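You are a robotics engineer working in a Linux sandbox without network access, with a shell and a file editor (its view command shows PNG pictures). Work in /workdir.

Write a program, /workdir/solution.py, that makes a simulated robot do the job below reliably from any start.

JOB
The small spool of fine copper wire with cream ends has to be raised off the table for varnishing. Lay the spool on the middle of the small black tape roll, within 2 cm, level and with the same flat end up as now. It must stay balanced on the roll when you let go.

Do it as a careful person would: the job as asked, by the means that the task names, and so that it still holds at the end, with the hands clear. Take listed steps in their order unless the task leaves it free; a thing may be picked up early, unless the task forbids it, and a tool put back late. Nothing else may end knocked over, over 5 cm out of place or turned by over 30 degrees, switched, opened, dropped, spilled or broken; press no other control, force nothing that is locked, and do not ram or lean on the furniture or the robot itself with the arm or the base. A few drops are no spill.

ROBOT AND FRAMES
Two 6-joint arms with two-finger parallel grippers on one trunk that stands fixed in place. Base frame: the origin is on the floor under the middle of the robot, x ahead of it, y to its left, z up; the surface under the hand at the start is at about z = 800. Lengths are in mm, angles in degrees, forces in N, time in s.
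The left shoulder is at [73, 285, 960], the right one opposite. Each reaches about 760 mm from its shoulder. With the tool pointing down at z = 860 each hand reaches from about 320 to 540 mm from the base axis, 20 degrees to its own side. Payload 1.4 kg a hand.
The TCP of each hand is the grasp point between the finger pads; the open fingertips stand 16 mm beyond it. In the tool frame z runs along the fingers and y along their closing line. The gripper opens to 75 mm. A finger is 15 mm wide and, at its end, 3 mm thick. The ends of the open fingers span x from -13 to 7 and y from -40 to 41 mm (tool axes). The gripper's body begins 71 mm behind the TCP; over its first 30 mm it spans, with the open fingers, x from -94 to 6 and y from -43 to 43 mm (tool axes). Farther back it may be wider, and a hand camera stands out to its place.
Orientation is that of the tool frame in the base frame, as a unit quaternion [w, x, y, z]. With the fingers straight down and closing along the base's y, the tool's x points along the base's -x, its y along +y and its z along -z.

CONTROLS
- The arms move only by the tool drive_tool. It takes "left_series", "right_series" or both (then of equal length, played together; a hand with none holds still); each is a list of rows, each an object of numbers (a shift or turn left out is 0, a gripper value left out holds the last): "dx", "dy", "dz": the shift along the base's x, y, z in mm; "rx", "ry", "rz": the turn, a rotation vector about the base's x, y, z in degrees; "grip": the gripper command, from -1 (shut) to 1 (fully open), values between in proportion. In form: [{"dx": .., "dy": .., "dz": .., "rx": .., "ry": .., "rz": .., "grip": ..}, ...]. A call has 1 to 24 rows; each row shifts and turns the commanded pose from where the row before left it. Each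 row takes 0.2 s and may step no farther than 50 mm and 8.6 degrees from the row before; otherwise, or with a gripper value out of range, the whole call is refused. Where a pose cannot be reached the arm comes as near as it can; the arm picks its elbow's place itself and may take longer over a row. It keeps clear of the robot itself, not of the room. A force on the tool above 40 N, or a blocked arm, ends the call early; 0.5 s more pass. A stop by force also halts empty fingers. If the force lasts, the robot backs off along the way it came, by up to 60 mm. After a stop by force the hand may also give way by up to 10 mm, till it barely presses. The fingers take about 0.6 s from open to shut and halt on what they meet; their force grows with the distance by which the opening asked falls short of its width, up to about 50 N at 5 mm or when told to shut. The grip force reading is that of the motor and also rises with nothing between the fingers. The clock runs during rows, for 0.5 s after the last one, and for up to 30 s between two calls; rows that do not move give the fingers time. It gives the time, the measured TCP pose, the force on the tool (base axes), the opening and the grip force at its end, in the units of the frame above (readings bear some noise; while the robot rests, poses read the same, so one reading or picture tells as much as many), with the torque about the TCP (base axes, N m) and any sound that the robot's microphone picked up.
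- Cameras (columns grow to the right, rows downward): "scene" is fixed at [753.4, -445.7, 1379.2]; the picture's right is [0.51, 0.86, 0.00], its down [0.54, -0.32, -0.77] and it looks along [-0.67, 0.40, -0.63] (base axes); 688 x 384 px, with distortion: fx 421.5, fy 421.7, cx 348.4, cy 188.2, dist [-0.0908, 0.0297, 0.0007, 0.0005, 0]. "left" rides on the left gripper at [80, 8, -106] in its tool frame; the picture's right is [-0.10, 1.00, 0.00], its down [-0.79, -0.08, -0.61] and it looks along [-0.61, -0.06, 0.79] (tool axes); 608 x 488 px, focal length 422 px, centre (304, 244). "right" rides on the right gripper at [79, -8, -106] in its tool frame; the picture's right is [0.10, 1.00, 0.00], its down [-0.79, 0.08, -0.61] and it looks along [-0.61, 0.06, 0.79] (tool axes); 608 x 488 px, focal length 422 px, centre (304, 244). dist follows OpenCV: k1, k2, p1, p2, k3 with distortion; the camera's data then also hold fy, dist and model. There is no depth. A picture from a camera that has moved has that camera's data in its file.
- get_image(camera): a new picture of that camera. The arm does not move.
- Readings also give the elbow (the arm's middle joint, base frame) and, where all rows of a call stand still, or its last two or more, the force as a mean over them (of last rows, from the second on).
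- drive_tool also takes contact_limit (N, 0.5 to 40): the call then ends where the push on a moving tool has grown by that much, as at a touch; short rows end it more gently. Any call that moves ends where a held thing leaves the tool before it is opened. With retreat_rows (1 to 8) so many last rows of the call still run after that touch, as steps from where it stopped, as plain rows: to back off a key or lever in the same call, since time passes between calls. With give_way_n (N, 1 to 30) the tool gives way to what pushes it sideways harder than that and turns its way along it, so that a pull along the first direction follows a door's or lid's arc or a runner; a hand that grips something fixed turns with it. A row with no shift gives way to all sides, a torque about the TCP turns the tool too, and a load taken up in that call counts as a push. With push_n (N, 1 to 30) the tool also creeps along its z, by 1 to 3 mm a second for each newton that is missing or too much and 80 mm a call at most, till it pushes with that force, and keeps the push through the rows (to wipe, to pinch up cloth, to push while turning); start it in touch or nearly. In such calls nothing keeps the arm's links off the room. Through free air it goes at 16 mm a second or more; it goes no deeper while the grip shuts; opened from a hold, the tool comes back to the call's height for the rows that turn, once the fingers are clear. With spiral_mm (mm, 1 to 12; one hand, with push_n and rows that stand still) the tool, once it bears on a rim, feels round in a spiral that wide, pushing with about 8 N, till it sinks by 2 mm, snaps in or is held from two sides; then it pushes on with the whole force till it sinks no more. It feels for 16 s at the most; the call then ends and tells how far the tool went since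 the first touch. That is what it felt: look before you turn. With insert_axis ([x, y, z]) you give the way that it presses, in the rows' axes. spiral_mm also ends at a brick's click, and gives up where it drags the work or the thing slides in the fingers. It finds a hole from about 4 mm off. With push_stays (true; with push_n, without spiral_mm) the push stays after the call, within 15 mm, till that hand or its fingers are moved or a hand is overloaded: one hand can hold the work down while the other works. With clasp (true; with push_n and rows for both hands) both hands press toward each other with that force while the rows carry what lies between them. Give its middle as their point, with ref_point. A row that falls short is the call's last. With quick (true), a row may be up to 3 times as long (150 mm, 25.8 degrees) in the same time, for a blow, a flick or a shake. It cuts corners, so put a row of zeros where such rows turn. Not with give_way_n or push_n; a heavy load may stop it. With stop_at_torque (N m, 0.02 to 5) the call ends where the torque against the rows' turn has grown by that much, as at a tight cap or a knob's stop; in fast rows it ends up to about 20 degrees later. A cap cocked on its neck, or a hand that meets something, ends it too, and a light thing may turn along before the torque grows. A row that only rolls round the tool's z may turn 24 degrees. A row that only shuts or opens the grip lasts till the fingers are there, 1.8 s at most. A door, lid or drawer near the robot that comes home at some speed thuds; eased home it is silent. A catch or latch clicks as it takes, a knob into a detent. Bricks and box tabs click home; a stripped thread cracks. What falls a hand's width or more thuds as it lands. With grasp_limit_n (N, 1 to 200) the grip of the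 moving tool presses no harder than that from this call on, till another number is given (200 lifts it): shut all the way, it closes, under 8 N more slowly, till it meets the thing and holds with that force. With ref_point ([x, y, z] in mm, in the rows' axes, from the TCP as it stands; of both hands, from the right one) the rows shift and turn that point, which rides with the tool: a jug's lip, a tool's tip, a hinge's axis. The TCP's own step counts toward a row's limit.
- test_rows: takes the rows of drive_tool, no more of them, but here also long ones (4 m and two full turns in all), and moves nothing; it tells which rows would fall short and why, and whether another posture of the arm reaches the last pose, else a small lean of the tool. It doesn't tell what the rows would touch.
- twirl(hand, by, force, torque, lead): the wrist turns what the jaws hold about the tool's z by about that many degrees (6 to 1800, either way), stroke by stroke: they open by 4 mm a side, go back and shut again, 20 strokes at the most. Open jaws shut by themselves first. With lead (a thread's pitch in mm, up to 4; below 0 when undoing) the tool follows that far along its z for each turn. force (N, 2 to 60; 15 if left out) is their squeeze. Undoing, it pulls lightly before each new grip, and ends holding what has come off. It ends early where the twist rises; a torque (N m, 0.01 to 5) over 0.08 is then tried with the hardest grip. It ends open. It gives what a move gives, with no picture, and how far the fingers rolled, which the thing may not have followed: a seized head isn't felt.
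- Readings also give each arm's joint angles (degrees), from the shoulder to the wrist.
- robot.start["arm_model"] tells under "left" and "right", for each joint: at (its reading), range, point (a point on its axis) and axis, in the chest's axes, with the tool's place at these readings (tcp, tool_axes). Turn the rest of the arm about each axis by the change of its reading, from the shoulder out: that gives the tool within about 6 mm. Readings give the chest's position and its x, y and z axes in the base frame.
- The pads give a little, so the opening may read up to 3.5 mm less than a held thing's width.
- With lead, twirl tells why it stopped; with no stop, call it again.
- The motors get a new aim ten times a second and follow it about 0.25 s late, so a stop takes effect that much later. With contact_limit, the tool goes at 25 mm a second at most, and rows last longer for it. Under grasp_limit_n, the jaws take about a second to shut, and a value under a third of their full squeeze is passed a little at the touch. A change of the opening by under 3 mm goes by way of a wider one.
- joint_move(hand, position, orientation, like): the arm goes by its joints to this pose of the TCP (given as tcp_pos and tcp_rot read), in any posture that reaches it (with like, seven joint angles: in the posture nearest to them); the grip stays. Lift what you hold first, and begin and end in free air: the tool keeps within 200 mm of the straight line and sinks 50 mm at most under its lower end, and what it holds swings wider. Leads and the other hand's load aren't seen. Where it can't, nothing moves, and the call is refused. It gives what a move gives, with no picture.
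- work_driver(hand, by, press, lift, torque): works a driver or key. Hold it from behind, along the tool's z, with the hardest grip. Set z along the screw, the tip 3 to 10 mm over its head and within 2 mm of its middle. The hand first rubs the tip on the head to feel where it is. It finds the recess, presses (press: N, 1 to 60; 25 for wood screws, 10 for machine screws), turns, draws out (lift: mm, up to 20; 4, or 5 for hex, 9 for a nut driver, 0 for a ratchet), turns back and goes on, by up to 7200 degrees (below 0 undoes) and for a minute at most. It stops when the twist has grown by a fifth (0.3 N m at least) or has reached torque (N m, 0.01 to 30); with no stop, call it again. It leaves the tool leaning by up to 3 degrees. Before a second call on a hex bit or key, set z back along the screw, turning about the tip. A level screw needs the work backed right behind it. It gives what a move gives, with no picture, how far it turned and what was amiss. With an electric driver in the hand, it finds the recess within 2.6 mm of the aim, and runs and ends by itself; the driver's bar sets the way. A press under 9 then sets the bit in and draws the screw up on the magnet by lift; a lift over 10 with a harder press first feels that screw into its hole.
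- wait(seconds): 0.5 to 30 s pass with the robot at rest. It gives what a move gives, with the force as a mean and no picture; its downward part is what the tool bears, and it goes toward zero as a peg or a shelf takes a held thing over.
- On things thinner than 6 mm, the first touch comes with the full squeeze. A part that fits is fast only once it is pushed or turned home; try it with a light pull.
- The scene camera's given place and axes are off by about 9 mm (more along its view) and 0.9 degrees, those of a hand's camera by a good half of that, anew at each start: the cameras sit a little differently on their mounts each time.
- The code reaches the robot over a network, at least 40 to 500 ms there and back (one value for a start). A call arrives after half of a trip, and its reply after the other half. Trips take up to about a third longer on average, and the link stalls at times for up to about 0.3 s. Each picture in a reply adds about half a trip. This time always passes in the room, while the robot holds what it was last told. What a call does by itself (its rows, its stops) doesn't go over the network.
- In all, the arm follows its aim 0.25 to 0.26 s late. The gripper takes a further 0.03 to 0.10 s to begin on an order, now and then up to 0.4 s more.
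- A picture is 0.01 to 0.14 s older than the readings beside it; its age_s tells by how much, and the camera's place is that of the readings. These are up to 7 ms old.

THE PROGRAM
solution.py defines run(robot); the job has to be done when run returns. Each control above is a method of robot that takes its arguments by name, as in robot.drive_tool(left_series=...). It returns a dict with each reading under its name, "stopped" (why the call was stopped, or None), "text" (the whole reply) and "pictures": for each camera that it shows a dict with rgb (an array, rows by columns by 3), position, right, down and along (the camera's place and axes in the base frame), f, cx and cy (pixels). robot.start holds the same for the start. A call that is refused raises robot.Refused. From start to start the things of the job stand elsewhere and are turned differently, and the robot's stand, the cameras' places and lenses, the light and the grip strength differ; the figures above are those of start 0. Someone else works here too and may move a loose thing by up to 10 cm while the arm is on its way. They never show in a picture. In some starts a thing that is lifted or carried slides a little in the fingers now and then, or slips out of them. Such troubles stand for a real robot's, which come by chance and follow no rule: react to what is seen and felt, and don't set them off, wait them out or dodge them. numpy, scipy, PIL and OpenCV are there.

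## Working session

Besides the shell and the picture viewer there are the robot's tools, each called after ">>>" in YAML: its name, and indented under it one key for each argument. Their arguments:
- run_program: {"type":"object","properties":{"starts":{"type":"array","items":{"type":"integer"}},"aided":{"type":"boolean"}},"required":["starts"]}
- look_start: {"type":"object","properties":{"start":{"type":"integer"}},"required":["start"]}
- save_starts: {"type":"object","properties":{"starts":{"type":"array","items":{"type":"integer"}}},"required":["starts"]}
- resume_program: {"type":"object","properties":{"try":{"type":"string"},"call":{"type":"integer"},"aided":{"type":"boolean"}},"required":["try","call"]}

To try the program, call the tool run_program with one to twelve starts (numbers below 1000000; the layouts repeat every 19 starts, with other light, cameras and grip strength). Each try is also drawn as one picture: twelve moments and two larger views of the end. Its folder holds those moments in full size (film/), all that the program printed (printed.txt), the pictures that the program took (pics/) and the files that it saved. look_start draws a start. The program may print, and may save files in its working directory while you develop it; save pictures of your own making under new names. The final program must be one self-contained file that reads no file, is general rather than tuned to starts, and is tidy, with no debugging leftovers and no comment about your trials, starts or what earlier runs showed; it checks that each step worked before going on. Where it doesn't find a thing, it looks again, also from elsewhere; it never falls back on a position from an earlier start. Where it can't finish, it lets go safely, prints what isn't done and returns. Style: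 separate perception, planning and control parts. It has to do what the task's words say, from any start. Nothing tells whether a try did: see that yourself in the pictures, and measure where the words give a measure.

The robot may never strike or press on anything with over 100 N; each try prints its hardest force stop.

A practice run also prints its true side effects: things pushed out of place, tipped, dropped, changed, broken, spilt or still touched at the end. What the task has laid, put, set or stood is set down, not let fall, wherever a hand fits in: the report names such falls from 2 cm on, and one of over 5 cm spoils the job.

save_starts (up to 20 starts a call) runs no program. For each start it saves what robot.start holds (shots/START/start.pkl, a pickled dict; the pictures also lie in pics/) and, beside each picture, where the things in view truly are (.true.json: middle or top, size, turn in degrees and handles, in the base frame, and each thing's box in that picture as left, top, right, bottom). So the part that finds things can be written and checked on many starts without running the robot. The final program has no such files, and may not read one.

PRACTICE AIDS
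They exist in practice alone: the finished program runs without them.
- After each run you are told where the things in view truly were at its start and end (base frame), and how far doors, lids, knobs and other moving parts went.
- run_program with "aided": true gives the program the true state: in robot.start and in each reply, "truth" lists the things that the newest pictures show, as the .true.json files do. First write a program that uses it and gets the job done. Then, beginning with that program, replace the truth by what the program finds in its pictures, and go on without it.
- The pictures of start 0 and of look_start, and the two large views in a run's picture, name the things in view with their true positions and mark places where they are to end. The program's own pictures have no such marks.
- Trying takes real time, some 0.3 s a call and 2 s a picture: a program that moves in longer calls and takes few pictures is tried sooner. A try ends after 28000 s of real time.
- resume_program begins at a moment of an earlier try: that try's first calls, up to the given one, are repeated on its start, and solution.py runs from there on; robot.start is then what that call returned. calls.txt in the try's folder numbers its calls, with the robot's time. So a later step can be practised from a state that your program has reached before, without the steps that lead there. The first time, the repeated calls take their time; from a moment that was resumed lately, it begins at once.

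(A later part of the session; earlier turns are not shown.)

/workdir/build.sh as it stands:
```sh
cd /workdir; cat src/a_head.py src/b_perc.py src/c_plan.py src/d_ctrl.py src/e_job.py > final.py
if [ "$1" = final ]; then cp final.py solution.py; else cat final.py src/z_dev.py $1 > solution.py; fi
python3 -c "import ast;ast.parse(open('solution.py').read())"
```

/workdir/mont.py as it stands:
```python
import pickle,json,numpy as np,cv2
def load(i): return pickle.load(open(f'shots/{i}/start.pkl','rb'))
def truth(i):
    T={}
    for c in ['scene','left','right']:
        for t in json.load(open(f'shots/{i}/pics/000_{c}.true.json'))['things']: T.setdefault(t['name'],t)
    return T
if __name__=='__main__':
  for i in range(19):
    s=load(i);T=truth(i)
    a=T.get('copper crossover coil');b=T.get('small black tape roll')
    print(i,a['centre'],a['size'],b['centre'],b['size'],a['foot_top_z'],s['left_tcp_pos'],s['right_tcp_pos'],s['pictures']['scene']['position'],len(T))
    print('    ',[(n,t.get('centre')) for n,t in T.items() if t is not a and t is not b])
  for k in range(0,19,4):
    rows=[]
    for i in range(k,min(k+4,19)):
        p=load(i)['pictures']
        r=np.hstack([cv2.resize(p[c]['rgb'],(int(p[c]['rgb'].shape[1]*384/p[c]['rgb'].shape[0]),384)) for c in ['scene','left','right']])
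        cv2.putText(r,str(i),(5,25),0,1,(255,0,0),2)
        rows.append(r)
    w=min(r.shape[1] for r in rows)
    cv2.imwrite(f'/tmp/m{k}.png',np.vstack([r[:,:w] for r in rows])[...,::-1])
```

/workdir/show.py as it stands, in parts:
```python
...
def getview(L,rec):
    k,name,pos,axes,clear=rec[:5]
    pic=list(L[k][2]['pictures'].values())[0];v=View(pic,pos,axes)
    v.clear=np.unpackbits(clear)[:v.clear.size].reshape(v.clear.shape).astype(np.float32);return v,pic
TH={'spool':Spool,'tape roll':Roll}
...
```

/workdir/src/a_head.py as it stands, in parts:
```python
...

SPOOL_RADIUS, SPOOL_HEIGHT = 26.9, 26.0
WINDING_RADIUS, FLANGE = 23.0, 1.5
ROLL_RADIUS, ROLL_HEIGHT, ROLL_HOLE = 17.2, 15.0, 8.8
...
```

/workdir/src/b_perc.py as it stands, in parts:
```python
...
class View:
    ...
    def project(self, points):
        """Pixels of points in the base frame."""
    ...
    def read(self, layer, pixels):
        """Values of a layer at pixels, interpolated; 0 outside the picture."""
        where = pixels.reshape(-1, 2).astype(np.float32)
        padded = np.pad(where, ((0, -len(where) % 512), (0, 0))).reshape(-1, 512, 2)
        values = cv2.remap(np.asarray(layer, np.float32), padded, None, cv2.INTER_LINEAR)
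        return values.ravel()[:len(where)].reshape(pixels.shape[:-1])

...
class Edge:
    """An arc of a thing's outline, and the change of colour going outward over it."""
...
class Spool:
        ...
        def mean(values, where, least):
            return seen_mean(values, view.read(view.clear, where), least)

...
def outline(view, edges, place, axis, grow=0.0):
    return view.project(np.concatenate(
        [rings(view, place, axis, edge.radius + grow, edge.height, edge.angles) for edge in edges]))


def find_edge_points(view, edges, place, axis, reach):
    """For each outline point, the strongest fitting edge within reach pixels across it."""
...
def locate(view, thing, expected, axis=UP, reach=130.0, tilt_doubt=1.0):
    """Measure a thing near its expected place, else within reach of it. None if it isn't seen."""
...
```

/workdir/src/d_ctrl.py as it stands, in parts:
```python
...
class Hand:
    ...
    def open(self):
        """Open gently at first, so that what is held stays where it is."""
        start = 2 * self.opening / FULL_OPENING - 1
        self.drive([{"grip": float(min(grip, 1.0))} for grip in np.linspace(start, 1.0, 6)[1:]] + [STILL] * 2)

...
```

```bash
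cd /workdir; cat src/e_job.py; cat src/z_dev.py; cat show.py
```

```text
# =============================================================================
# The job
# =============================================================================

ATTEMPTS = 8
WORK_AREA = grid(np.arange(200.0, 720.0, 3.0), np.arange(-520.0, 520.0, 3.0), [TABLE_Z])
GUARD = 15.0  # N: a push on the way down to the spool that ends the move


class Job:
    """Takes the spool to the roll, by way of the table if no one arm reaches both."""

    def __init__(self, robot):
        self.robot = robot
        self.hands = [Hand(robot, "left"), Hand(robot, "right")]
        self.hand = None
        self.start_pictures = robot.start["pictures"]
        self.places = {Spool: None, Roll: None}  # where each thing was last seen
        self.mistaken = {Spool: [], Roll: []}  # places that a closer look ruled out
        self.views = []  # what the working hand has seen of the table
        self.grip = None  # the held spool, in the tool frame
        self.table_z = TABLE_Z  # as the working hand sees it

    # ----- finding things -----

    def scene_view(self):
        return View(self.robot.get_image(camera="scene")["pictures"]["scene"])

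    def overviews(self):
        """Views of the table, from those at hand to those that the arms must move for."""
        if self.hand is None:
            yield View(self.start_pictures["scene"])
            for hand in self.hands:
                yield hand.view(self.start_pictures[hand.name])
        else:
            yield self.hand.view(self.hand.picture())
            yield self.scene_view()
        for hand in self.hands:
            self.make_room(hand)
        yield self.scene_view()
        for hand in self.hands:
            self.take(hand)
            for x, y in ((400.0, 220.0), (400.0, 60.0), (320.0, -20.0), (500.0, 100.0)):
                hand.move(*lookout(hand, np.array([x, y * hand.side, TABLE_Z]), 20.0))
                yield hand.view(hand.picture())

    def candidates(self, view, thing):
        within_reach = np.min([apart(WORK_AREA, hand.shoulder) for hand in self.hands], 0) < FULL_REACH + 30
        return [sighting for sighting in search(view, thing, WORK_AREA[within_reach], count=3)
                if sighting.likeness > thing.least_likeness
                and all(apart(sighting.place, place) > 40.0 for place in self.mistaken[thing])]

    def survey(self):
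        """Get a rough place for each thing whose place isn't known."""
        found = {thing: [] for thing, place in self.places.items() if place is None}
        if not found:
            return
        for view in self.overviews():
            for thing in [thing for thing in found if self.places[thing] is None]:
                found[thing] += self.candidates(view, thing)
                plain = [seen for seen in found[thing] if seen.likeness > thing.plain_likeness]
                self.places[thing] = plain[0].place if plain else None
            if all(place is not None for place in self.places.values()):
                return
        for thing in [thing for thing in found if self.places[thing] is None]:
            if not found[thing]:
                self.mistaken[thing].clear()
                raise Trouble(f"the {thing.name} is nowhere to be seen")
            self.places[thing] = max(found[thing], key=lambda seen: seen.likeness).place

    def look_at(self, thing, expected, axis=UP, tilt_doubt=4.0):
        """Measure a thing with the empty hand's camera, and level the hand by it if it lies flat."""
        picture = self.hand.picture()
        view = self.hand.view(picture)
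        seen = locate(view, thing, expected, axis, tilt_doubt=tilt_doubt)
        if seen is not None and seen.tilt < 9.0:
            offset = turn_between(seen.axis, UP).apply(seen.place - self.hand.position)
            self.hand.level_on(seen.axis)
            seen.place, seen.axis = self.hand.position + offset, UP
            view = self.hand.view(picture)
        self.views.append(view)
        self.places[thing] = None if seen is None else seen.place
        return seen

    def inspect(self, thing, pitch):
        """Look at a thing from above its rough place."""
        rough = at_height(self.places[thing], self.table_z)
        position, rotation = lookout(self.hand, rough, pitch)
        for aside in (0.0, 50.0, -50.0):
            self.hand.move(position + aside * heading(self.hand.bearing(rough) + 90.0), rotation, step=35.0)
            seen = self.look_at(thing, rough)
            if seen is not None:
                return seen
        self.mistaken[thing].append(rough)
        raise Trouble(f"the {thing.name} isn't where it seemed to be")

    # ----- getting ready -----

    def make_room(self, hand):
        """Park a hand, unless it already waits out of the way."""
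        if hand is self.hand or hand.side * hand.position[1] < PARKING[1] - 15.0:
            hand.park()

    def take(self, hand):
        """Make this the working hand."""
        if hand is not self.hand:
            self.make_room(next(other for other in self.hands if other is not hand))
            hand.come_in()
            self.hand, self.table_z = hand, TABLE_Z
        self.views = []
        hand.rise(TRAVEL_Z)

    def choose_rotation(self, place, pitch):
        """The tool's rotation for holding the spool at a place: fingers clear, and in reach."""
        hand = self.hand
        surroundings = Surroundings(at_height(place, self.table_z), 100.0, self.views).without(place)
        farther = place + 10.0 * heading(hand.bearing(place)) + (CARRY_HEIGHT + SPOOL_HEIGHT) * UP
        for yaw in ranked_yaws(surroundings, place, hand.bearing(place)):
            rotation = tool_rotation(yaw, pitch)
            if hand.can_reach(farther, rotation) and hand.can_reach(place + SPOOL_HEIGHT * UP, rotation):
                return rotation
        raise Trouble(f"the {hand.name} arm can't reach {np.round(place)}")

    # ----- picking up -----

    def straddle(self, spool, pitch):
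        """Bring the open fingers down on both sides of the spool, looking on the way."""
        hand = self.hand
        rotation = self.choose_rotation(spool.place, pitch)
        along = rotation.apply(UP)

        def grasp_position():
            return spool.place + SPOOL_HEIGHT * spool.axis - rotation.apply(GRIP_POINT)

        for short, allowed, moved in ((55.0, 8.0, 22.0), (26.0, 4.0, 8.0), (0.0, 3.5, 8.0)):
            for _ in range(4):
                guard = {"contact_limit": GUARD} if short < 50.0 else {}
                hand.move(grasp_position() - short * along, rotation, step=20.0, **guard)
                before, spool = spool, self.look_at(Spool, spool.place, spool.axis, tilt_doubt=2.0)
                if spool is None or apart(spool.place, before.place) > moved:
                    raise Trouble("the spool has been moved")
                miss = np.linalg.norm(grasp_position() - short * along - hand.position)
                if miss < allowed:
                    break
            if miss > 2 * allowed or hand.mount is None:
                raise Trouble("the fingers don't get in line with the spool")
        return spool

    def look_in_hand(self):
        """Measure the held spool anew; gives the view, with the spool masked, and the spool."""
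        hand = self.hand
        if not hand.holds_spool:
            raise Trouble("the spool isn't in the fingers")
        view = hand.view(hand.picture())
        spool = locate(view, Spool, hand.in_base(self.grip.place), hand.rotation.apply(self.grip.axis),
                       reach=24.0, tilt_doubt=10.0)
        if spool is None:
            raise Trouble("the spool isn't seen in the fingers")
        self.note_grip(spool)
        view.hide(spool_corners(view, spool))
        return view, spool

    def note_grip(self, spool):
        to_tool = self.hand.rotation.inv()
        self.grip = Sighting(to_tool.apply(spool.place - self.hand.position), to_tool.apply(spool.axis), 1.0)

    def pick_up(self, spool, pitch):
        hand = self.hand
        spool = self.straddle(spool, pitch)
        self.note_grip(spool)
        hand.shut()
        self.look_in_hand()
        hand.settle(hand.position + (self.table_z + CARRY_HEIGHT - spool.place[2]) * UP, within=4.0, step=12.0)
        _, lifted = self.look_in_hand()
        if lifted.place[2] < self.table_z + CARRY_HEIGHT / 2:
            raise Trouble("the spool didn't come up with the hand")

    # ----- carrying and laying down -----

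    def pose_for(self, place, rotation):
        """The tool's pose, near that rotation, which holds the spool level at a place."""
        rotation = turn_between(rotation.apply(self.grip.axis), UP) * rotation
        return place - rotation.apply(self.grip.place), rotation

    def carry(self, goal, rotation):
        """Carry the spool low over the table, round what stands on it, to above the goal."""
        hand = self.hand
        start, goal = (at_height(place, self.table_z) for place in (hand.in_base(self.grip.place), goal))
        surroundings = Surroundings((start + goal) / 2, 340.0, self.views).without(start, goal)
        for corner in route(surroundings, hand, start, goal):
            twist = Rotation.from_euler("z", hand.bearing(corner) - hand.bearing(goal), True)
            hand.move(*self.pose_for(corner + CARRY_HEIGHT * UP, twist * rotation), step=20.0)
        self.places[Spool] = goal

    def find_roll_again(self, expected):
        """With the spool in hand: look for the roll from the scene camera and from beside its place."""
        hand = self.hand
        start = hand.position
        for direction in (90.0, -90.0, 0.0, 180.0):
            stand = start + 70.0 * heading(hand.bearing(expected) + direction)
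            if not hand.can_reach(stand, None):
                continue
            hand.settle(stand, within=5.0, step=20.0)
            view, _ = self.look_in_hand()
            self.views.append(view)
            roll = locate(view, Roll, expected)
            if roll is not None:
                return roll
        self.places[Roll] = None
        raise Trouble("the tape roll is no longer seen")

    def line_up(self, roll, rotation, pitch):
        """Bring the held spool close over the middle of the roll; gives both as last seen."""
        hand = self.hand
        gaps = [CARRY_HEIGHT - ROLL_HEIGHT, 12.0]
        stage = 0
        for _ in range(20):
            view, spool = self.look_in_hand()
            before, roll = roll, locate(view, Roll, roll.place)
            if roll is None or apart(roll.place, before.place) > 20.0:
                self.views, stage = [view], 0
                hand.settle(hand.position + (self.table_z + CARRY_HEIGHT - spool.place[2]) * UP, within=5.0)
                roll = roll or self.find_roll_again(before.place)
                self.places[Roll] = roll.place
                rotation = self.choose_rotation(roll.place, pitch)
                self.carry(roll.place, rotation)
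                continue
            self.places[Roll], self.table_z = roll.place, roll.place[2]
            miss = apart(spool.place, roll.place)
            gap = spool.place[2] - roll.place[2] - ROLL_HEIGHT
            steady = apart(roll.place, before.place) < 4.0
            if steady and miss < (4.0, 2.5)[stage] and spool.tilt < 2.5 and abs(gap - gaps[stage]) < 7.0:
                if stage == 1:
                    return spool, roll
                stage = 1
            hand.move(*self.pose_for(roll.place + (ROLL_HEIGHT + gaps[stage]) * UP, rotation), step=10.0)
        raise Trouble("the spool doesn't get in line with the roll")

    def touch_down(self, gap):
        """Lower the held spool in small steps until what is under it bears it."""
        hand = self.hand
        for _ in range(int(gap / 2.5) + 7):
            hand.run_rows([make_row(-2.5 * UP), STILL, STILL])

    def let_go(self):
        """Open the fingers and draw them off along their length."""
        hand = self.hand
        hand.open()
        self.grip = None
        hand.move(hand.position - 50.0 * hand.rotation.apply(UP), step=12.0)

    def set_down(self, wanted, pitch):
        """Set the held spool on a bare spot of the table."""
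        hand = self.hand
        spot = free_spot(Surroundings(at_height(wanted, self.table_z), 200.0, self.views), wanted)
        if spot is None:
            raise Trouble("no bare spot is seen on the table")
        rotation = self.choose_rotation(spot, pitch)
        self.carry(spot, rotation)
        self.look_in_hand()
        hand.move(*self.pose_for(spot + 14.0 * UP, rotation), step=10.0)
        self.touch_down(hand.in_base(self.grip.place)[2] - spot[2])
        self.let_go()

    def check_result(self, roll):
        """The spool has to lie level, at the roll's height and over its middle."""
        hand = self.hand
        self.robot.wait(seconds=1.0)
        view = hand.view(hand.picture())
        spool = locate(view, Spool, roll.place + ROLL_HEIGHT * UP, tilt_doubt=10.0)
        self.places[Spool] = None if spool is None else spool.place
        if spool is None:
            raise Trouble("the spool isn't seen on the roll")
        height, miss = spool.place[2] - roll.place[2], apart(spool.place, roll.place)
        report = f"{miss:.1f} mm off the roll's middle, {height:.1f} mm up, tilted {spool.tilt:.1f} degrees"
        if spool.tilt > 5.0 or abs(height - ROLL_HEIGHT) > 7.0 or miss > 10.0:
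            raise Trouble(f"the spool doesn't lie well: {report}")
        return report

    # ----- the whole -----

    def attempt(self):
        """Move the spool once. Gives a report if it then lies on the roll, else None."""
        self.survey()
        hand, relay = choose_hand(self.hands, self.places[Spool], self.places[Roll])
        goal = self.places[Roll] if relay is None else relay
        if reach_needed(hand, self.places[Spool], goal) > FULL_REACH + 30.0:
            self.places = {Spool: None, Roll: None}
            raise Trouble("the spool or the roll is out of reach")
        self.take(hand)

        if relay is None:
            roll = self.inspect(Roll, pitch_for(reach_needed(hand, goal)))
            goal, self.table_z = roll.place, roll.place[2]
        else:
            self.table_z = self.inspect(Spool, 20.0).place[2]
            hand.move(*lookout(hand, relay, 20.0), step=35.0)
            self.views.append(hand.view(hand.picture()))
        spool = self.inspect(Spool, pitch_for(reach_needed(hand, self.places[Spool], goal)))
        pitch = pitch_for(reach_needed(hand, spool.place, goal))
        rotation = self.choose_rotation(goal, pitch) if relay is None else None
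        self.pick_up(spool, pitch)
        if relay is not None:
            self.set_down(relay, pitch)
            return None

        self.carry(goal, rotation)
        spool, roll = self.line_up(roll, rotation, pitch)
        self.touch_down(spool.place[2] - roll.place[2] - ROLL_HEIGHT)
        self.let_go()
        return self.check_result(roll)

    def recover(self):
        """After a trouble: leave the hand empty, open and clear of the table."""
        hand = self.hand
        if hand is None:
            return
        if self.grip is not None and hand.holds_spool:
            self.set_down(hand.in_base(self.grip.place), 20.0)
        self.grip = None
        if hand.opening < FULL_OPENING - 2.0:
            hand.open()
        hand.rise(TRAVEL_Z)


def run(robot):
    job = Job(robot)
    for _ in range(ATTEMPTS):
        try:
            report = job.attempt()
        except Trouble as trouble:
            print(f"Starting over: {trouble}.")
            job.recover()
            continue
        if report:
            job.hand.rise(TRAVEL_Z)
            print(f"Done: the spool lies on the tape roll, {report}.")
            return
    print("Not done: the spool does not lie on the tape roll.")


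# ---- development wrapper ----
import pickle,traceback
np.set_printoptions(precision=1,suppress=True)
_run=run
class Rec:
    def __init__(s,r): s.r=r;s.start=r.start;s.log=[('start',{},r.start)];s.Refused=r.Refused;s.last=r.start
    def tr(s):
        o=''
        for t in s.last.get('truth',[]):
            if 'coil' in t['name']: o+=f" S{t['centre']} t{t['tilt']}"
            if 'black' in t['name']: o+=f" R{t['centre']}"
        return o
    def __getattr__(s,n):
        def f(**k):
            x=getattr(s.r,n)(**k);s.log.append((n,k,x))
            if 'truth' in x: s.last=x
            if n=='drive_tool':
                h='left' if 'left_series' in k else 'right';rows=k[h+'_series']
                d=np.array([sum(r.get(a,0) for r in rows) for a in('dx','dy','dz')])
                print(f"#{len(s.log)-1} t{x['t']} {h[0]} d{d} -> {x[h+'_tcp_pos']} F{x.get(h+'_mean force',x[h+'_contact_force'])} w{x[h+'_gripper_width']}{s.tr()} {x['stopped'] or ''}",[l for l in x['text'].split('\n') if 'sound' in l or 'hear' in l] or '')
            if n=='test_rows' and 'short' in x['text']: print('   test:',x['text'][:150])
            return x
        return f
_locate=locate
LOC=[]
def locate(view,thing,expected,axis=UP,reach=130.,tilt_doubt=1.):
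    r=_locate(view,thing,expected,axis,reach,tilt_doubt)
    k=max([i for i,l in enumerate(REC.log) if l[0]=='get_image'])
    LOC.append((k,thing.name,view.position,view.axes,np.packbits(view.clear>.5),expected,axis,reach,tilt_doubt,r and (r.place,r.axis,r.likeness,r.support)))
    print(f'   #{k} {thing.name}:',r and f'{r.place} axis {np.degrees(r.axis[:2])} like {r.likeness:.2f} sup {r.support:.2f}')
    return r
def _trace(n):
    g=getattr(Job,n)
    def f(self,*a,**k):
        print('>',n);r=g(self,*a,**k)
        if n=='choose_rotation': x=r.apply([-1,0,0]);print('   yaw off',round(np.degrees(np.arctan2(x[1],x[0]))-self.hand.bearing(a[0])),'pitch',round(a[1]))
        if n=='pick_up': print('   grip',self.grip.place,self.grip.axis*57.3,'mount',self.hand.mount,'lean',self.hand.arm_lean.as_rotvec(degrees=True))
        if n=='survey': print('   ',{t.name:p for t,p in self.places.items()})
        return r
    setattr(Job,n,f)
for _n in 'survey choose_rotation straddle pick_up carry line_up touch_down let_go set_down check_result recover find_roll_again'.split():
    if hasattr(Job,_n): _trace(_n)
def run(robot):
    global REC
    REC=Rec(robot)
    try: _run(REC)
    finally: pickle.dump((REC.log,LOC),open('log.pkl','wb'))
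import sys,pickle,numpy as np,cv2
exec(open('/workdir/final.py').read())
def getview(L,rec):
    k,name,pos,axes,clear=rec[:5]
    pic=list(L[k][2]['pictures'].values())[0];v=View(pic,pos,axes)
    v.clear=np.unpackbits(clear)[:v.clear.size].reshape(v.clear.shape).astype(np.float32);return v,pic
TH={'spool':Spool,'tape roll':Roll}
if __name__=='__main__':
    d=sys.argv[1];ks=list(map(int,sys.argv[2].split(',')));crop=len(sys.argv)>3
    L,LOC=pickle.load(open(f'runs/{d}/log.pkl','rb'));ims=[]
    for k in ks:
        z=2 if crop else 1
        im=cv2.resize(list(L[k][2]['pictures'].values())[0]['rgb'],None,fx=z,fy=z,interpolation=cv2.INTER_CUBIC)
        for rec in LOC:
            if rec[0]!=k or rec[-1] is None: continue
            v,pic=getview(L,rec);p,a=rec[-1][:2];P=outline(v,TH[rec[1]].edges(v,p,a),p,a)
            for u in P[v.read(v.clear,P)>.5][::2]: cv2.circle(im,tuple(np.round((u+.5)*z-.5).astype(int).tolist()),1,(0,255,0) if rec[1]=='spool' else (255,0,0),-1)
        im=im[20:680,340:880].copy() if crop else cv2.resize(im,(456,366),interpolation=cv2.INTER_AREA)
        cv2.putText(im,str(k),(5,20),0,.7,(255,0,0),2);ims.append(im)
    n=3
    while len(ims)%n and len(ims)>n: ims.append(ims[0]*0)
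    cv2.imwrite('/tmp/a.png',np.vstack([np.hstack(ims[i:i+n]) for i in range(0,len(ims),n)])[...,::-1])
```

```bash
cd /workdir; cat runs/007_start0/printed.txt | cut -c1-220; python3 show.py 007_start0 16,20,30 c
```

```text
> survey
    {'spool': array([325., -34., 800.]), 'tape roll': array([ 446., -235.,  800.])}
#1 t6.4 l d[-53.2 227.4  -3.5] -> [223.0, 239.1, 979.4] F[2.3, -1.4, 1.5] w74.9 S[328.0, -32.0, 813.0] t0 R[443.0, -229.0, 807.0]  
#2 t8.1 r d[115.1  43.5 -51.6] -> [381.7, -245.7, 934.0] F[-2.5, -1.4, 0.8] w75.0 S[328.0, -32.0, 813.0] t0 R[443.0, -229.0, 807.0]  
   #3 tape roll: [ 442.5 -224.2  794.1] axis [ 3.5 -1.7] like 1.00 sup 1.00
#4 t12.4 r d[-102.6  165.6   -4. ] -> [280.3, -81.7, 926.7] F[-2.0, -4.0, -1.4] w75.0 S[328.0, -32.0, 813.0] t0 R[443.0, -229.0, 807.0]  
   #5 spool: [331.9 -32.6 795.6] axis [-2.2 -3.1] like 0.85 sup 0.90
> choose_rotation
   yaw off 0 pitch 20
> pick_up
> straddle
> choose_rotation
   yaw off 0 pitch 20
#10 t15.5 r d[ 30.4  26.1 -59.1] -> [310.7, -53.6, 870.1] F[2.6, 3.6, 1.1] w75.0 S[328.0, -32.0, 813.0] t0 R[443.0, -229.0, 807.0]  
   #11 spool: [329.4 -37.7 794.2] axis [ 0.2 -0. ] like 0.89 sup 0.75
#12 t17.7 r d[  9.8   7.  -26.8] -> [316.9, -48.7, 841.2] F[-3.2, -2.2, 0.5] w75.0 S[328.0, -32.0, 813.0] t0 R[443.0, -229.0, 807.0]  
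   #13 spool: [329.  -37.7 796.1] axis [1.  0.5] like 1.00 sup 0.70
#14 t19.1 r d[3.8 2.6 4.3] -> [322.0, -44.8, 845.3] F[-2.1, 0.5, 0.2] w75.0 S[328.0, -32.0, 813.0] t0 R[443.0, -229.0, 807.0]  
   #15 spool: [329.3 -37.9 796.8] axis [ 0.2 -0. ] like 0.98 sup 0.68
#16 t21.1 r d[  4.8   4.2 -23.9] -> [325.3, -42.5, 821.8] F[-2.0, -1.5, 0.5] w75.0 S[328.0, -32.0, 813.0] t0 R[443.0, -229.0, 807.0]  
   #17 spool: [330.1 -36.1 797.1] axis [-0.4 -0. ] like 0.91 sup 0.63
#18 t22.4 r d[ 1.9  3.8 -0.1] -> [328.0, -38.6, 821.9] F[-3.7, -4.2, 0.9] w75.0 S[328.0, -32.0, 813.0] t0 R[443.0, -229.0, 807.0]  
   #19 spool: [328.9 -35.6 797.6] axis [-0.   0.1] like 0.90 sup 0.63
#20 t24.8 r d[0. 0. 0.] -> [329.1, -37.7, 822.6] F[-1.94, -1.78, 0.52] w53.1 S[329.0, -33.0, 813.0] t0 R[443.0, -229.0, 807.0]  
   #21 spool: [332.5 -35.2 795.9] axis [-0.6 -0.6] like 1.00 sup 0.68
#22 t26.9 r d[ 0.   0.  41.9] -> [324.9, -41.6, 850.5] F[-0.7, -0.5, -3.9] w53.1 S[325.0, -38.0, 840.0] t2 R[443.0, -229.0, 807.0]  
#23 t27.9 r d[ 4.2  3.9 14. ] -> [329.0, -37.4, 864.8] F[0.2, 0.1, -3.3] w53.1 S[329.0, -33.0, 854.0] t2 R[443.0, -229.0, 807.0]  
   #24 spool: [331.1 -35.3 838.2] axis [0.8 0.9] like 1.00 sup 0.68
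   grip [ 5.5 -0.2 26.2] [-19.1   0.5 -54. ] mount [ 5.3 -0.7 -3.6] lean [-3.3 -0.5  0.1]
> carry
#25 t32.4 r d[ 118.5 -191.6    1.3] -> [446.3, -224.8, 873.8] F[-4.6, 0.4, -2.6] w53.1 S[445.0, -223.0, 865.0] t0 R[443.0, -229.0, 807.0]  
> line_up
   #26 spool: [ 449.8 -224.6  847.7] axis [-1.2 -0.1] like 0.82 sup 0.69
   #26 tape roll: [ 441.5 -232.3  798.9] axis [0.4 0.1] like 1.00 sup 0.98
#27 t34.0 r d[-7.8 -7.7 -6.7] -> [442.2, -231.4, 869.1] F[3.3, 1.3, -0.5] w53.1 S[441.0, -230.0, 860.0] t0 R[443.0, -229.0, 807.0]  
   #28 spool: [ 445.1 -232.6  844. ] axis [-1.6  1.6] like 0.87 sup 0.62
   #28 tape roll: [ 441.4 -232.5  799.6] axis [ 0.2 -0. ] like 1.00 sup 0.96
#29 t36.0 r d[ -3.   -0.7 -17.4] -> [438.8, -232.8, 854.1] F[0.3, 0.3, 0.7] w53.1 S[437.0, -231.0, 845.0] t2 R[443.0, -229.0, 807.0]  
   #30 spool: [ 441.3 -232.3  827.9] axis [ 1.  -1.4] like 0.87 sup 0.67
   #30 tape roll: [ 441.1 -232.2  800.5] axis [0.  0.1] like 1.00 sup 1.00
> touch_down
#31 t37.9 r d[ 0.   0.  -2.5] -> [439.1, -233.1, 850.7] F[-0.88, 0.48, 0.44] w53.1 S[437.0, -231.0, 842.0] t2 R[443.0, -229.0, 807.0]  
#32 t39.0 r d[ 0.   0.  -2.5] -> [438.6, -233.0, 848.9] F[0.73, 0.58, 0.56] w53.1 S[437.0, -231.0, 840.0] t2 R[443.0, -229.0, 807.0]  
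#33 t40.2 r d[ 0.   0.  -2.5] -> [438.4, -233.3, 846.7] F[-0.96, 0.42, 0.46] w53.1 S[437.0, -232.0, 838.0] t2 R[443.0, -229.0, 807.0]  
#34 t41.4 r d[ 0.   0.  -2.5] -> [438.2, -233.3, 844.1] F[-0.51, 0.4, 0.51] w53.1 S[437.0, -232.0, 835.0] t2 R[443.0, -229.0, 807.0]  
#35 t42.5 r d[ 0.   0.  -2.5] -> [438.8, -233.2, 842.2] F[-0.09, 0.75, 0.46] w53.1 S[437.0, -232.0, 833.0] t2 R[443.0, -229.0, 807.0]  
#36 t43.7 r d[ 0.   0.  -2.5] -> [438.7, -233.2, 839.1] F[-0.71, 0.38, 0.07] w53.1 S[437.0, -232.0, 830.0] t2 R[443.0, -229.0, 807.0]  
#37 t44.9 r d[ 0.   0.  -2.5] -> [439.1, -233.3, 837.5] F[-1.57, 0.26, 0.92] w53.1 S[438.0, -232.0, 829.0] t2 R[443.0, -229.0, 808.0]  
#38 t46.0 r d[ 0.   0.  -2.5] -> [439.6, -233.3, 837.4] F[-2.27, -0.08, 2.34] w53.1 S[438.0, -232.0, 829.0] t2 R[443.0, -229.0, 808.0]  
#39 t47.2 r d[ 0.   0.  -2.5] -> [439.8, -233.4, 837.2] F[-2.74, 0.62, 3.02] w53.1 S[438.0, -232.0, 829.0] t2 R[444.0, -229.0, 808.0]  
#40 t48.3 r d[ 0.   0.  -2.5] -> [440.8, -233.3, 837.2] F[-1.33, 0.39, 3.58] w53.1 S[440.0, -232.0, 829.0] t2 R[445.0, -229.0, 808.0]  
#41 t49.5 r d[ 0.   0.  -2.5] -> [442.2, -232.9, 836.9] F[-1.58, 0.5, 5.3] w53.1 S[441.0, -231.0, 828.0] t2 R[446.0, -229.0, 808.0]  
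> let_go
#42 t51.7 r d[0. 0. 0.] -> [442.4, -232.5, 830.5] F[-0.97, 0.13, 2.12] w75.0 S[441.0, -231.0, 828.0] t0 R[447.0, -229.0, 807.0]  
#43 t53.6 r d[-16.1  -4.7  47.1] -> [422.9, -238.1, 865.5] F[-0.7, 0.1, -3.0] w75.0 S[441.0, -231.0, 828.0] t0 R[447.0, -229.0, 807.0]  
> check_result
   #45 spool: [ 443.4 -233.4  811.3] axis [-0.6 -0.1] like 0.86 sup 0.77
#46 t57.0 r d[ 0.   0.  64.5] -> [423.7, -238.1, 931.1] F[-1.1, -0.2, -2.6] w75.0 S[441.0, -231.0, 828.0] t0 R[447.0, -229.0, 807.0]  
Done: the spool lies on the tape roll, 2.6 mm off the roll's middle, 10.7 mm up, tilted 0.6 degrees.Traceback (most recent call last):
  File "/workdir/show.py", line 13, in <module>
    im=cv2.resize(list(L[k][2]['pictures'].values())[0]['rgb'],None,fx=z,fy=z,interpolation=cv2.INTER_CUBIC)
                  ~~~~~~~~~~~~~~~~~~~~~~~~~~~~~~~~~~^^^
IndexError: list index out of range
```

```bash
cd /workdir; cat > /tmp/c.py <<'E'
import sys;sys.path.insert(0,'/workdir')
from show import *
L,LOC=pickle.load(open('runs/007_start0/log.pkl','rb'))
ims=[]
for k in (11,19,24,45):
    rec=[r for r in LOC if r[0]==k and r[1]=='spool'][0]
    v,pic=getview(L,rec);p,a=rec[-1][:2]
    c=v.project(p+13*a);z=3
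    x0,y0=int(max(c[0]-115,0)),int(max(c[1]-115,0))
    im=cv2.resize(pic['rgb'][y0:y0+230,x0:x0+230],None,fx=z,fy=z,interpolation=cv2.INTER_CUBIC)
    ims.append(im)
cv2.imwrite('/tmp/a.png',np.vstack([np.hstack(ims[:2]),np.hstack(ims[2:])])[...,::-1])
E
python3 /tmp/c.py
```

```text
(no output)
```

View /tmp/a.png

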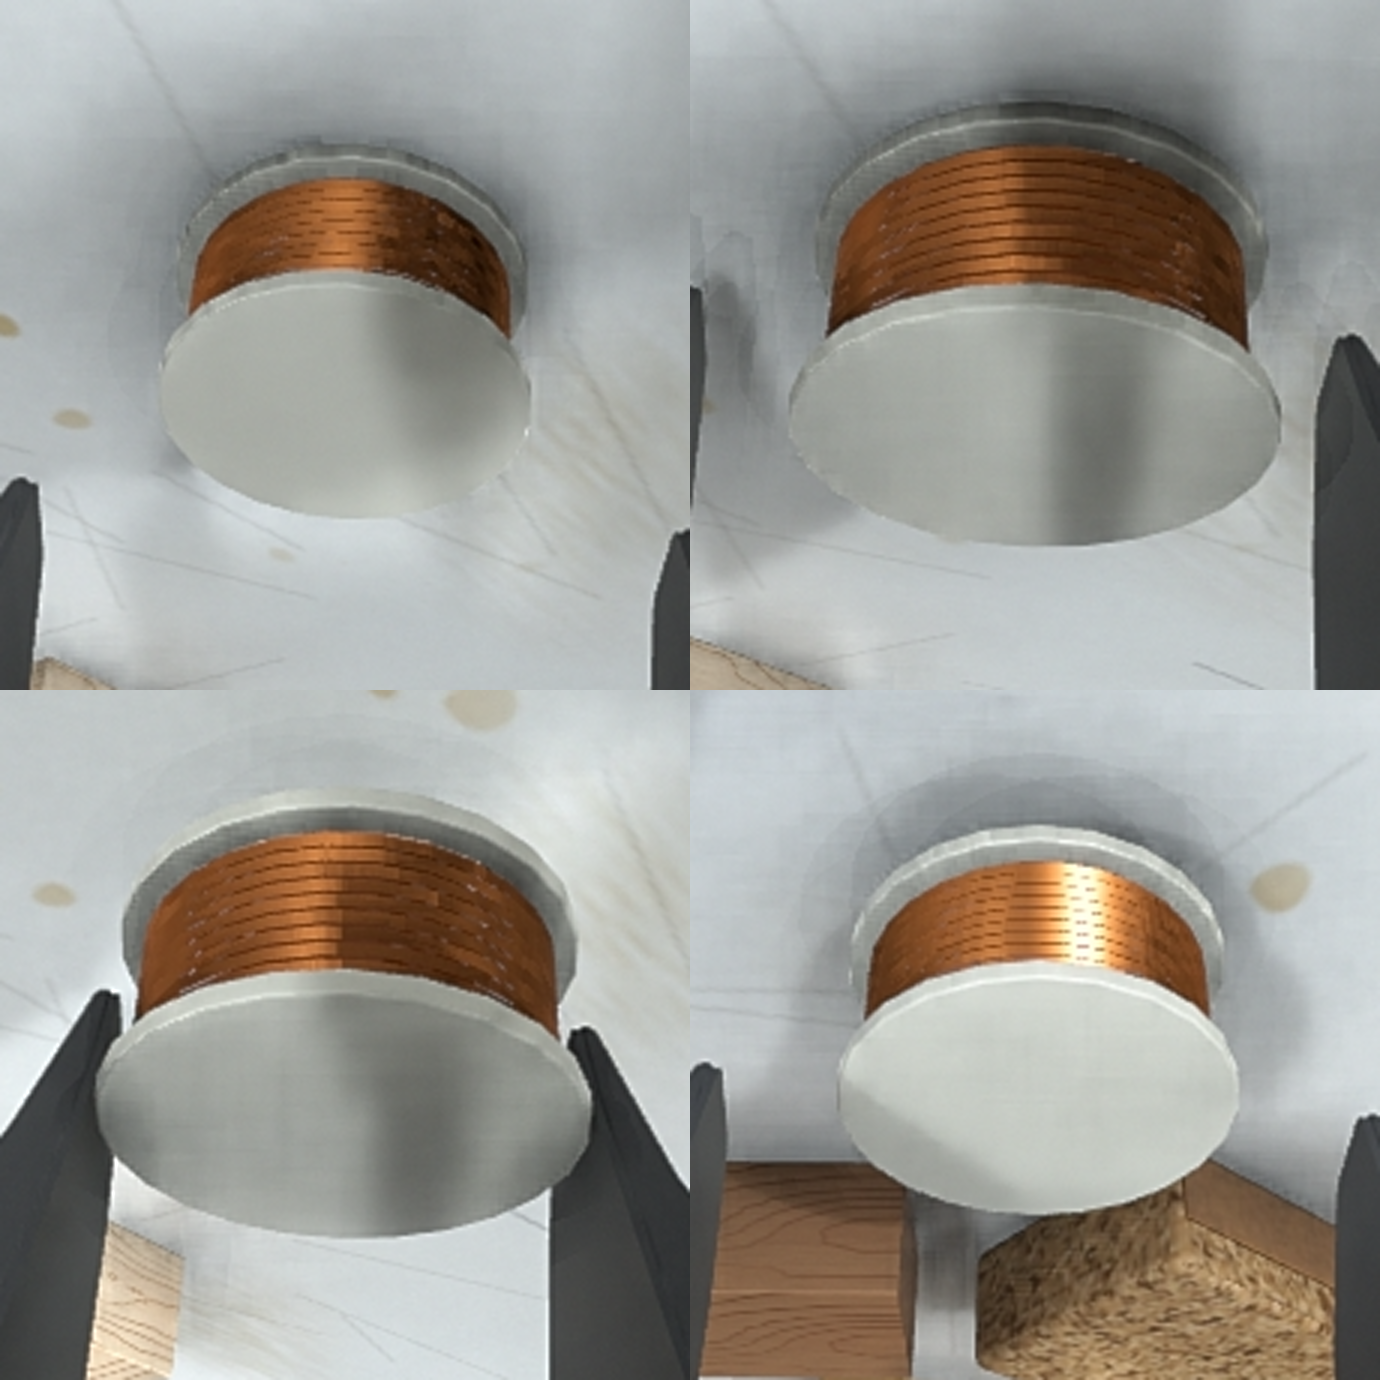

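```bash
cd /workdir; cat > /tmp/c.py <<'E'
import sys;sys.path.insert(0,'/workdir')
import pickle
exec(open('/workdir/show.py').read().split("if __name__")[0])
from scipy.optimize import least_squares
np.set_printoptions(precision=2,suppress=True)
L,LOC=pickle.load(open('runs/007_start0/log.pkl','rb'))
recs=[r for r in LOC if r[1]=='spool']
views=[getview(L,r)[0] for r in recs]
def E(view,place,axis,R,H,W,F):
    global SPOOL_RADIUS,SPOOL_HEIGHT,WINDING_RADIUS,FLANGE
    SPOOL_RADIUS,SPOOL_HEIGHT,WINDING_RADIUS,FLANGE=R,H,W,F
    front=np.linspace(-66,66,45)
    return [Edge(R,H,np.linspace(90,270,61),'any'),Edge(R,H-F,np.linspace(-50,50,31),'warmer'),Edge(W,F,front,'cooler'),Edge(R,0,np.linspace(-70,70,31),'any')]+[Edge(W,h,np.array([-78.,78.]),'cooler') for h in (5,7,9)]
P=np.array([26.,24.5,2.7])
poses=[np.r_[r[-1][0],r[-1][1][:2]] for r in recs]
def ax(q): return np.r_[q[3:],np.sqrt(1-q[3]**2-q[4]**2)]
for reach in (7,5,4,3,2,2,2):
    data=[]
    for v,q in zip(views,poses):
        e=E(v,q[:3],ax(q),26.9,*P);data.append(find_edge_points(v,e,q[:3],ax(q),reach))
    def res(x):
        o=[]
        for i,(v,d) in enumerate(zip(views,data)):
            q=x[3+5*i:8+5*i];e=E(v,q[:3],ax(q),26.9,*x[:3])
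            o.append(((outline(v,e,q[:3],ax(q))-d[0])*d[1]).sum(1)*d[2])
        return np.concatenate(o)
    s=least_squares(res,np.r_[P,np.concatenate(poses)],loss='cauchy',f_scale=.25*reach,max_nfev=8,x_scale='jac')
    P=s.x[:3];poses=list(s.x[3:].reshape(-1,5));print(reach,P,np.median(abs(s.fun)),(abs(s.fun)<1).mean())
for r,q in zip(recs,poses): print(r[0],r[-1][0],q[:3],np.degrees(q[3:]))
E
time python3 /tmp/c.py
```

```text
7 [26.04 24.06  3.33] 0.3610641918299696 0.828544061302682
5 [26.16 24.03  3.46] 0.2764521238122784 0.8716475095785441
4 [26.27 23.99  3.53] 0.2523573682068384 0.9051724137931034
3 [26.28 23.96  3.54] 0.23747577201545722 0.9396551724137931
2 [26.3  23.94  3.54] 0.2301882710242194 0.9674329501915708
2 [26.29 23.93  3.54] 0.23986196064938797 0.9683908045977011
2 [26.29 23.93  3.54] 0.24200799655646438 0.9683908045977011
5 [331.89 -32.56 795.64] [330.71 -33.69 796.48] [-0.12 -1.05]
11 [329.36 -37.72 794.21] [328.   -38.99 795.33] [2.44 2.01]
13 [329.05 -37.66 796.15] [328.66 -38.12 796.42] [2.56 2.28]
15 [329.31 -37.93 796.79] [329.11 -38.11 796.84] [1.79 1.64]
17 [330.09 -36.07 797.11] [329.31 -37.13 797.76] [1.38 1.85]
19 [328.91 -35.57 797.55] [328.22 -36.38 798.07] [1.95 1.89]
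21 [332.5  -35.17 795.93] [329.93 -38.01 798.03] [1.91 1.78]
24 [331.12 -35.31 838.16] [328.88 -37.82 840.19] [3.32 3.04]
26 [ 449.82 -224.56  847.71] [ 446.64 -225.4   849.53] [2.02 0.32]
28 [ 445.11 -232.57  844.05] [ 442.   -232.4   844.91] [2.9  0.74]
30 [ 441.33 -232.3   827.91] [ 438.16 -233.04  829.83] [ 4.22 -1.05]
45 [ 443.36 -233.4   811.25] [ 442.03 -233.77  811.87] [2.17 0.37]
real	0m59.530s
user	0m53.431s
sys	0m0.616s
```

```bash
cd /workdir; python3 - <<'E'
import re
p='src/a_head.py';s=open(p).read()
s=s.replace("WINDING_RADIUS, FLANGE = 23.0, 1.5","WINDING_RADIUS, FLANGE = 24.0, 3.5").replace("SPOOL_RADIUS, SPOOL_HEIGHT = 26.9, 26.0","SPOOL_RADIUS, SPOOL_HEIGHT = 26.9, 26.2")
open(p,'w').write(s)
E
sh build.sh; cat t1.py; cat > refit.py <<'E'
import sys,pickle
exec(open('/workdir/show.py').read().split("if __name__")[0])
np.set_printoptions(precision=1,suppress=True)
L,LOC=pickle.load(open(f'runs/{sys.argv[1]}/log.pkl','rb'))
for r in LOC:
    if len(sys.argv)>2 and str(r[0]) not in sys.argv[2].split(','): continue
    v,_=getview(L,r);s=locate(v,TH[r[1]],*r[5:9])
    print(r[0],r[1],r[-1] and r[-1][0],'->',s and f'{s.place} {np.degrees(s.axis[:2])} like {s.likeness:.2f} sup {s.support:.2f}')
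E
python3 refit.py 007_start0
```

```text
import sys,time
from mont import *
exec(open('src/a_head.py').read()+open('src/b_perc.py').read())
G=grid(np.arange(180,760,3.),np.arange(-520,520,3.),[800.])
for i in range(int(sys.argv[1]),79,2):
    s=load(i);T=truth(i);v=View(s['pictures']['scene']);t0=time.time();line=f'{i:2d}'
    for th,n in((Spool,'copper crossover coil'),(Roll,'small black tape roll')):
        f=search(v,th,G,count=3);c=np.array(T[n]['centre'])
        good=[x for x in f if apart(x.place,c)<50];bad=[x for x in f if apart(x.place,c)>=50]
        line+=f" | {good[0].likeness:.2f} d={apart(good[0].place,c):2.0f}" if good else ' | none     '
        line+=f" bad {bad[0].likeness:.2f} {bad[0].place[:2].astype(int)}"+(' !!!' if not good or bad[0].likeness>0.7*good[0].likeness else '')
    print(line,round(time.time()-t0,1))
3 tape roll [ 442.5 -224.2  794.1] -> [ 442.5 -224.2  794.1] [ 3.5 -1.7] like 1.00 sup 1.00
5 spool [331.9 -32.6 795.6] -> [331.2 -33.1 796. ] [-0.2 -1.5] like 0.85 sup 0.93
11 spool [329.4 -37.7 794.2] -> [328.3 -38.6 795.1] [2.2 1.8] like 0.88 sup 0.91
13 spool [329.  -37.7 796.1] -> [328.7 -38.1 796.5] [2.5 2.2] like 0.96 sup 0.91
15 spool [329.3 -37.9 796.8] -> [329.2 -38.1 796.9] [1.7 1.6] like 0.98 sup 0.90
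17 spool [330.1 -36.1 797.1] -> [329.3 -37.1 797.8] [1.3 1.8] like 0.88 sup 0.87
19 spool [328.9 -35.6 797.6] -> [328.3 -36.4 798.1] [1.9 1.8] like 0.85 sup 0.86
21 spool [332.5 -35.2 795.9] -> [329.9 -38.1 798.2] [1.9 1.8] like 0.92 sup 0.95
24 spool [331.1 -35.3 838.2] -> [328.9 -37.8 840.3] [3.3 3. ] like 0.99 sup 0.96
26 spool [ 449.8 -224.6  847.7] -> [ 446.8 -225.4  849.6] [1.9 0.3] like 0.79 sup 0.91
26 tape roll [ 441.5 -232.3  798.9] -> [ 441.5 -232.3  798.9] [0.4 0.1] like 1.00 sup 0.98
28 spool [ 445.1 -232.6  844. ] -> [ 442.1 -232.4  845. ] [2.8 0.8] like 0.85 sup 0.86
28 tape roll [ 441.4 -232.5  799.6] -> [ 441.4 -232.5  799.6] [ 0.2 -0. ] like 1.00 sup 0.96
30 spool [ 441.3 -232.3  827.9] -> [ 438.3 -233.   829.9] [ 4.2 -1. ] like 0.84 sup 0.93
30 tape roll [ 441.1 -232.2  800.5] -> [ 441.1 -232.2  800.5] [0.  0.1] like 1.00 sup 1.00
45 spool [ 443.4 -233.4  811.3] -> [ 442.2 -233.8  811.9] [2.  0.5] like 0.86 sup 0.88
```

```bash
cd /workdir; (python3 t1.py 0 > /tmp/t1a.txt &  python3 t1.py 1 > /tmp/t1b.txt; wait); sort -n /tmp/t1a.txt /tmp/t1b.txt | awk '{print $3}' | sort -n | head -12 | xargs; sort -n /tmp/t1a.txt /tmp/t1b.txt | grep '!!!'; sort -n /tmp/t1a.txt /tmp/t1b.txt | awk -F'bad' '{print substr($2,1,6)}' | sort -rn | head -5 | xargs
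```

```text
0.40 0.43 0.45 0.56 0.56 0.57 0.62 0.66 0.72 0.72 0.74 0.74
12 | 0.78 d= 9 bad 0.18 [ 609 -106] | 0.92 d= 8 bad 0.80 [742 506] !!! 3.6
22 | 0.82 d= 8 bad 0.06 [588   5] | 1.00 d= 7 bad 0.82 [738 253] !!! 3.2
39 | 0.66 d=11 bad 0.19 [ 497 -278] | 1.00 d=12 bad 0.74 [637 431] !!! 3.4
65 | 0.91 d= 4 bad 0.04 [301  95] | 0.50 d= 6 bad 0.36 [ 355 -157] !!! 2.2
0.27 0.27 0.26 0.26 0.25
```

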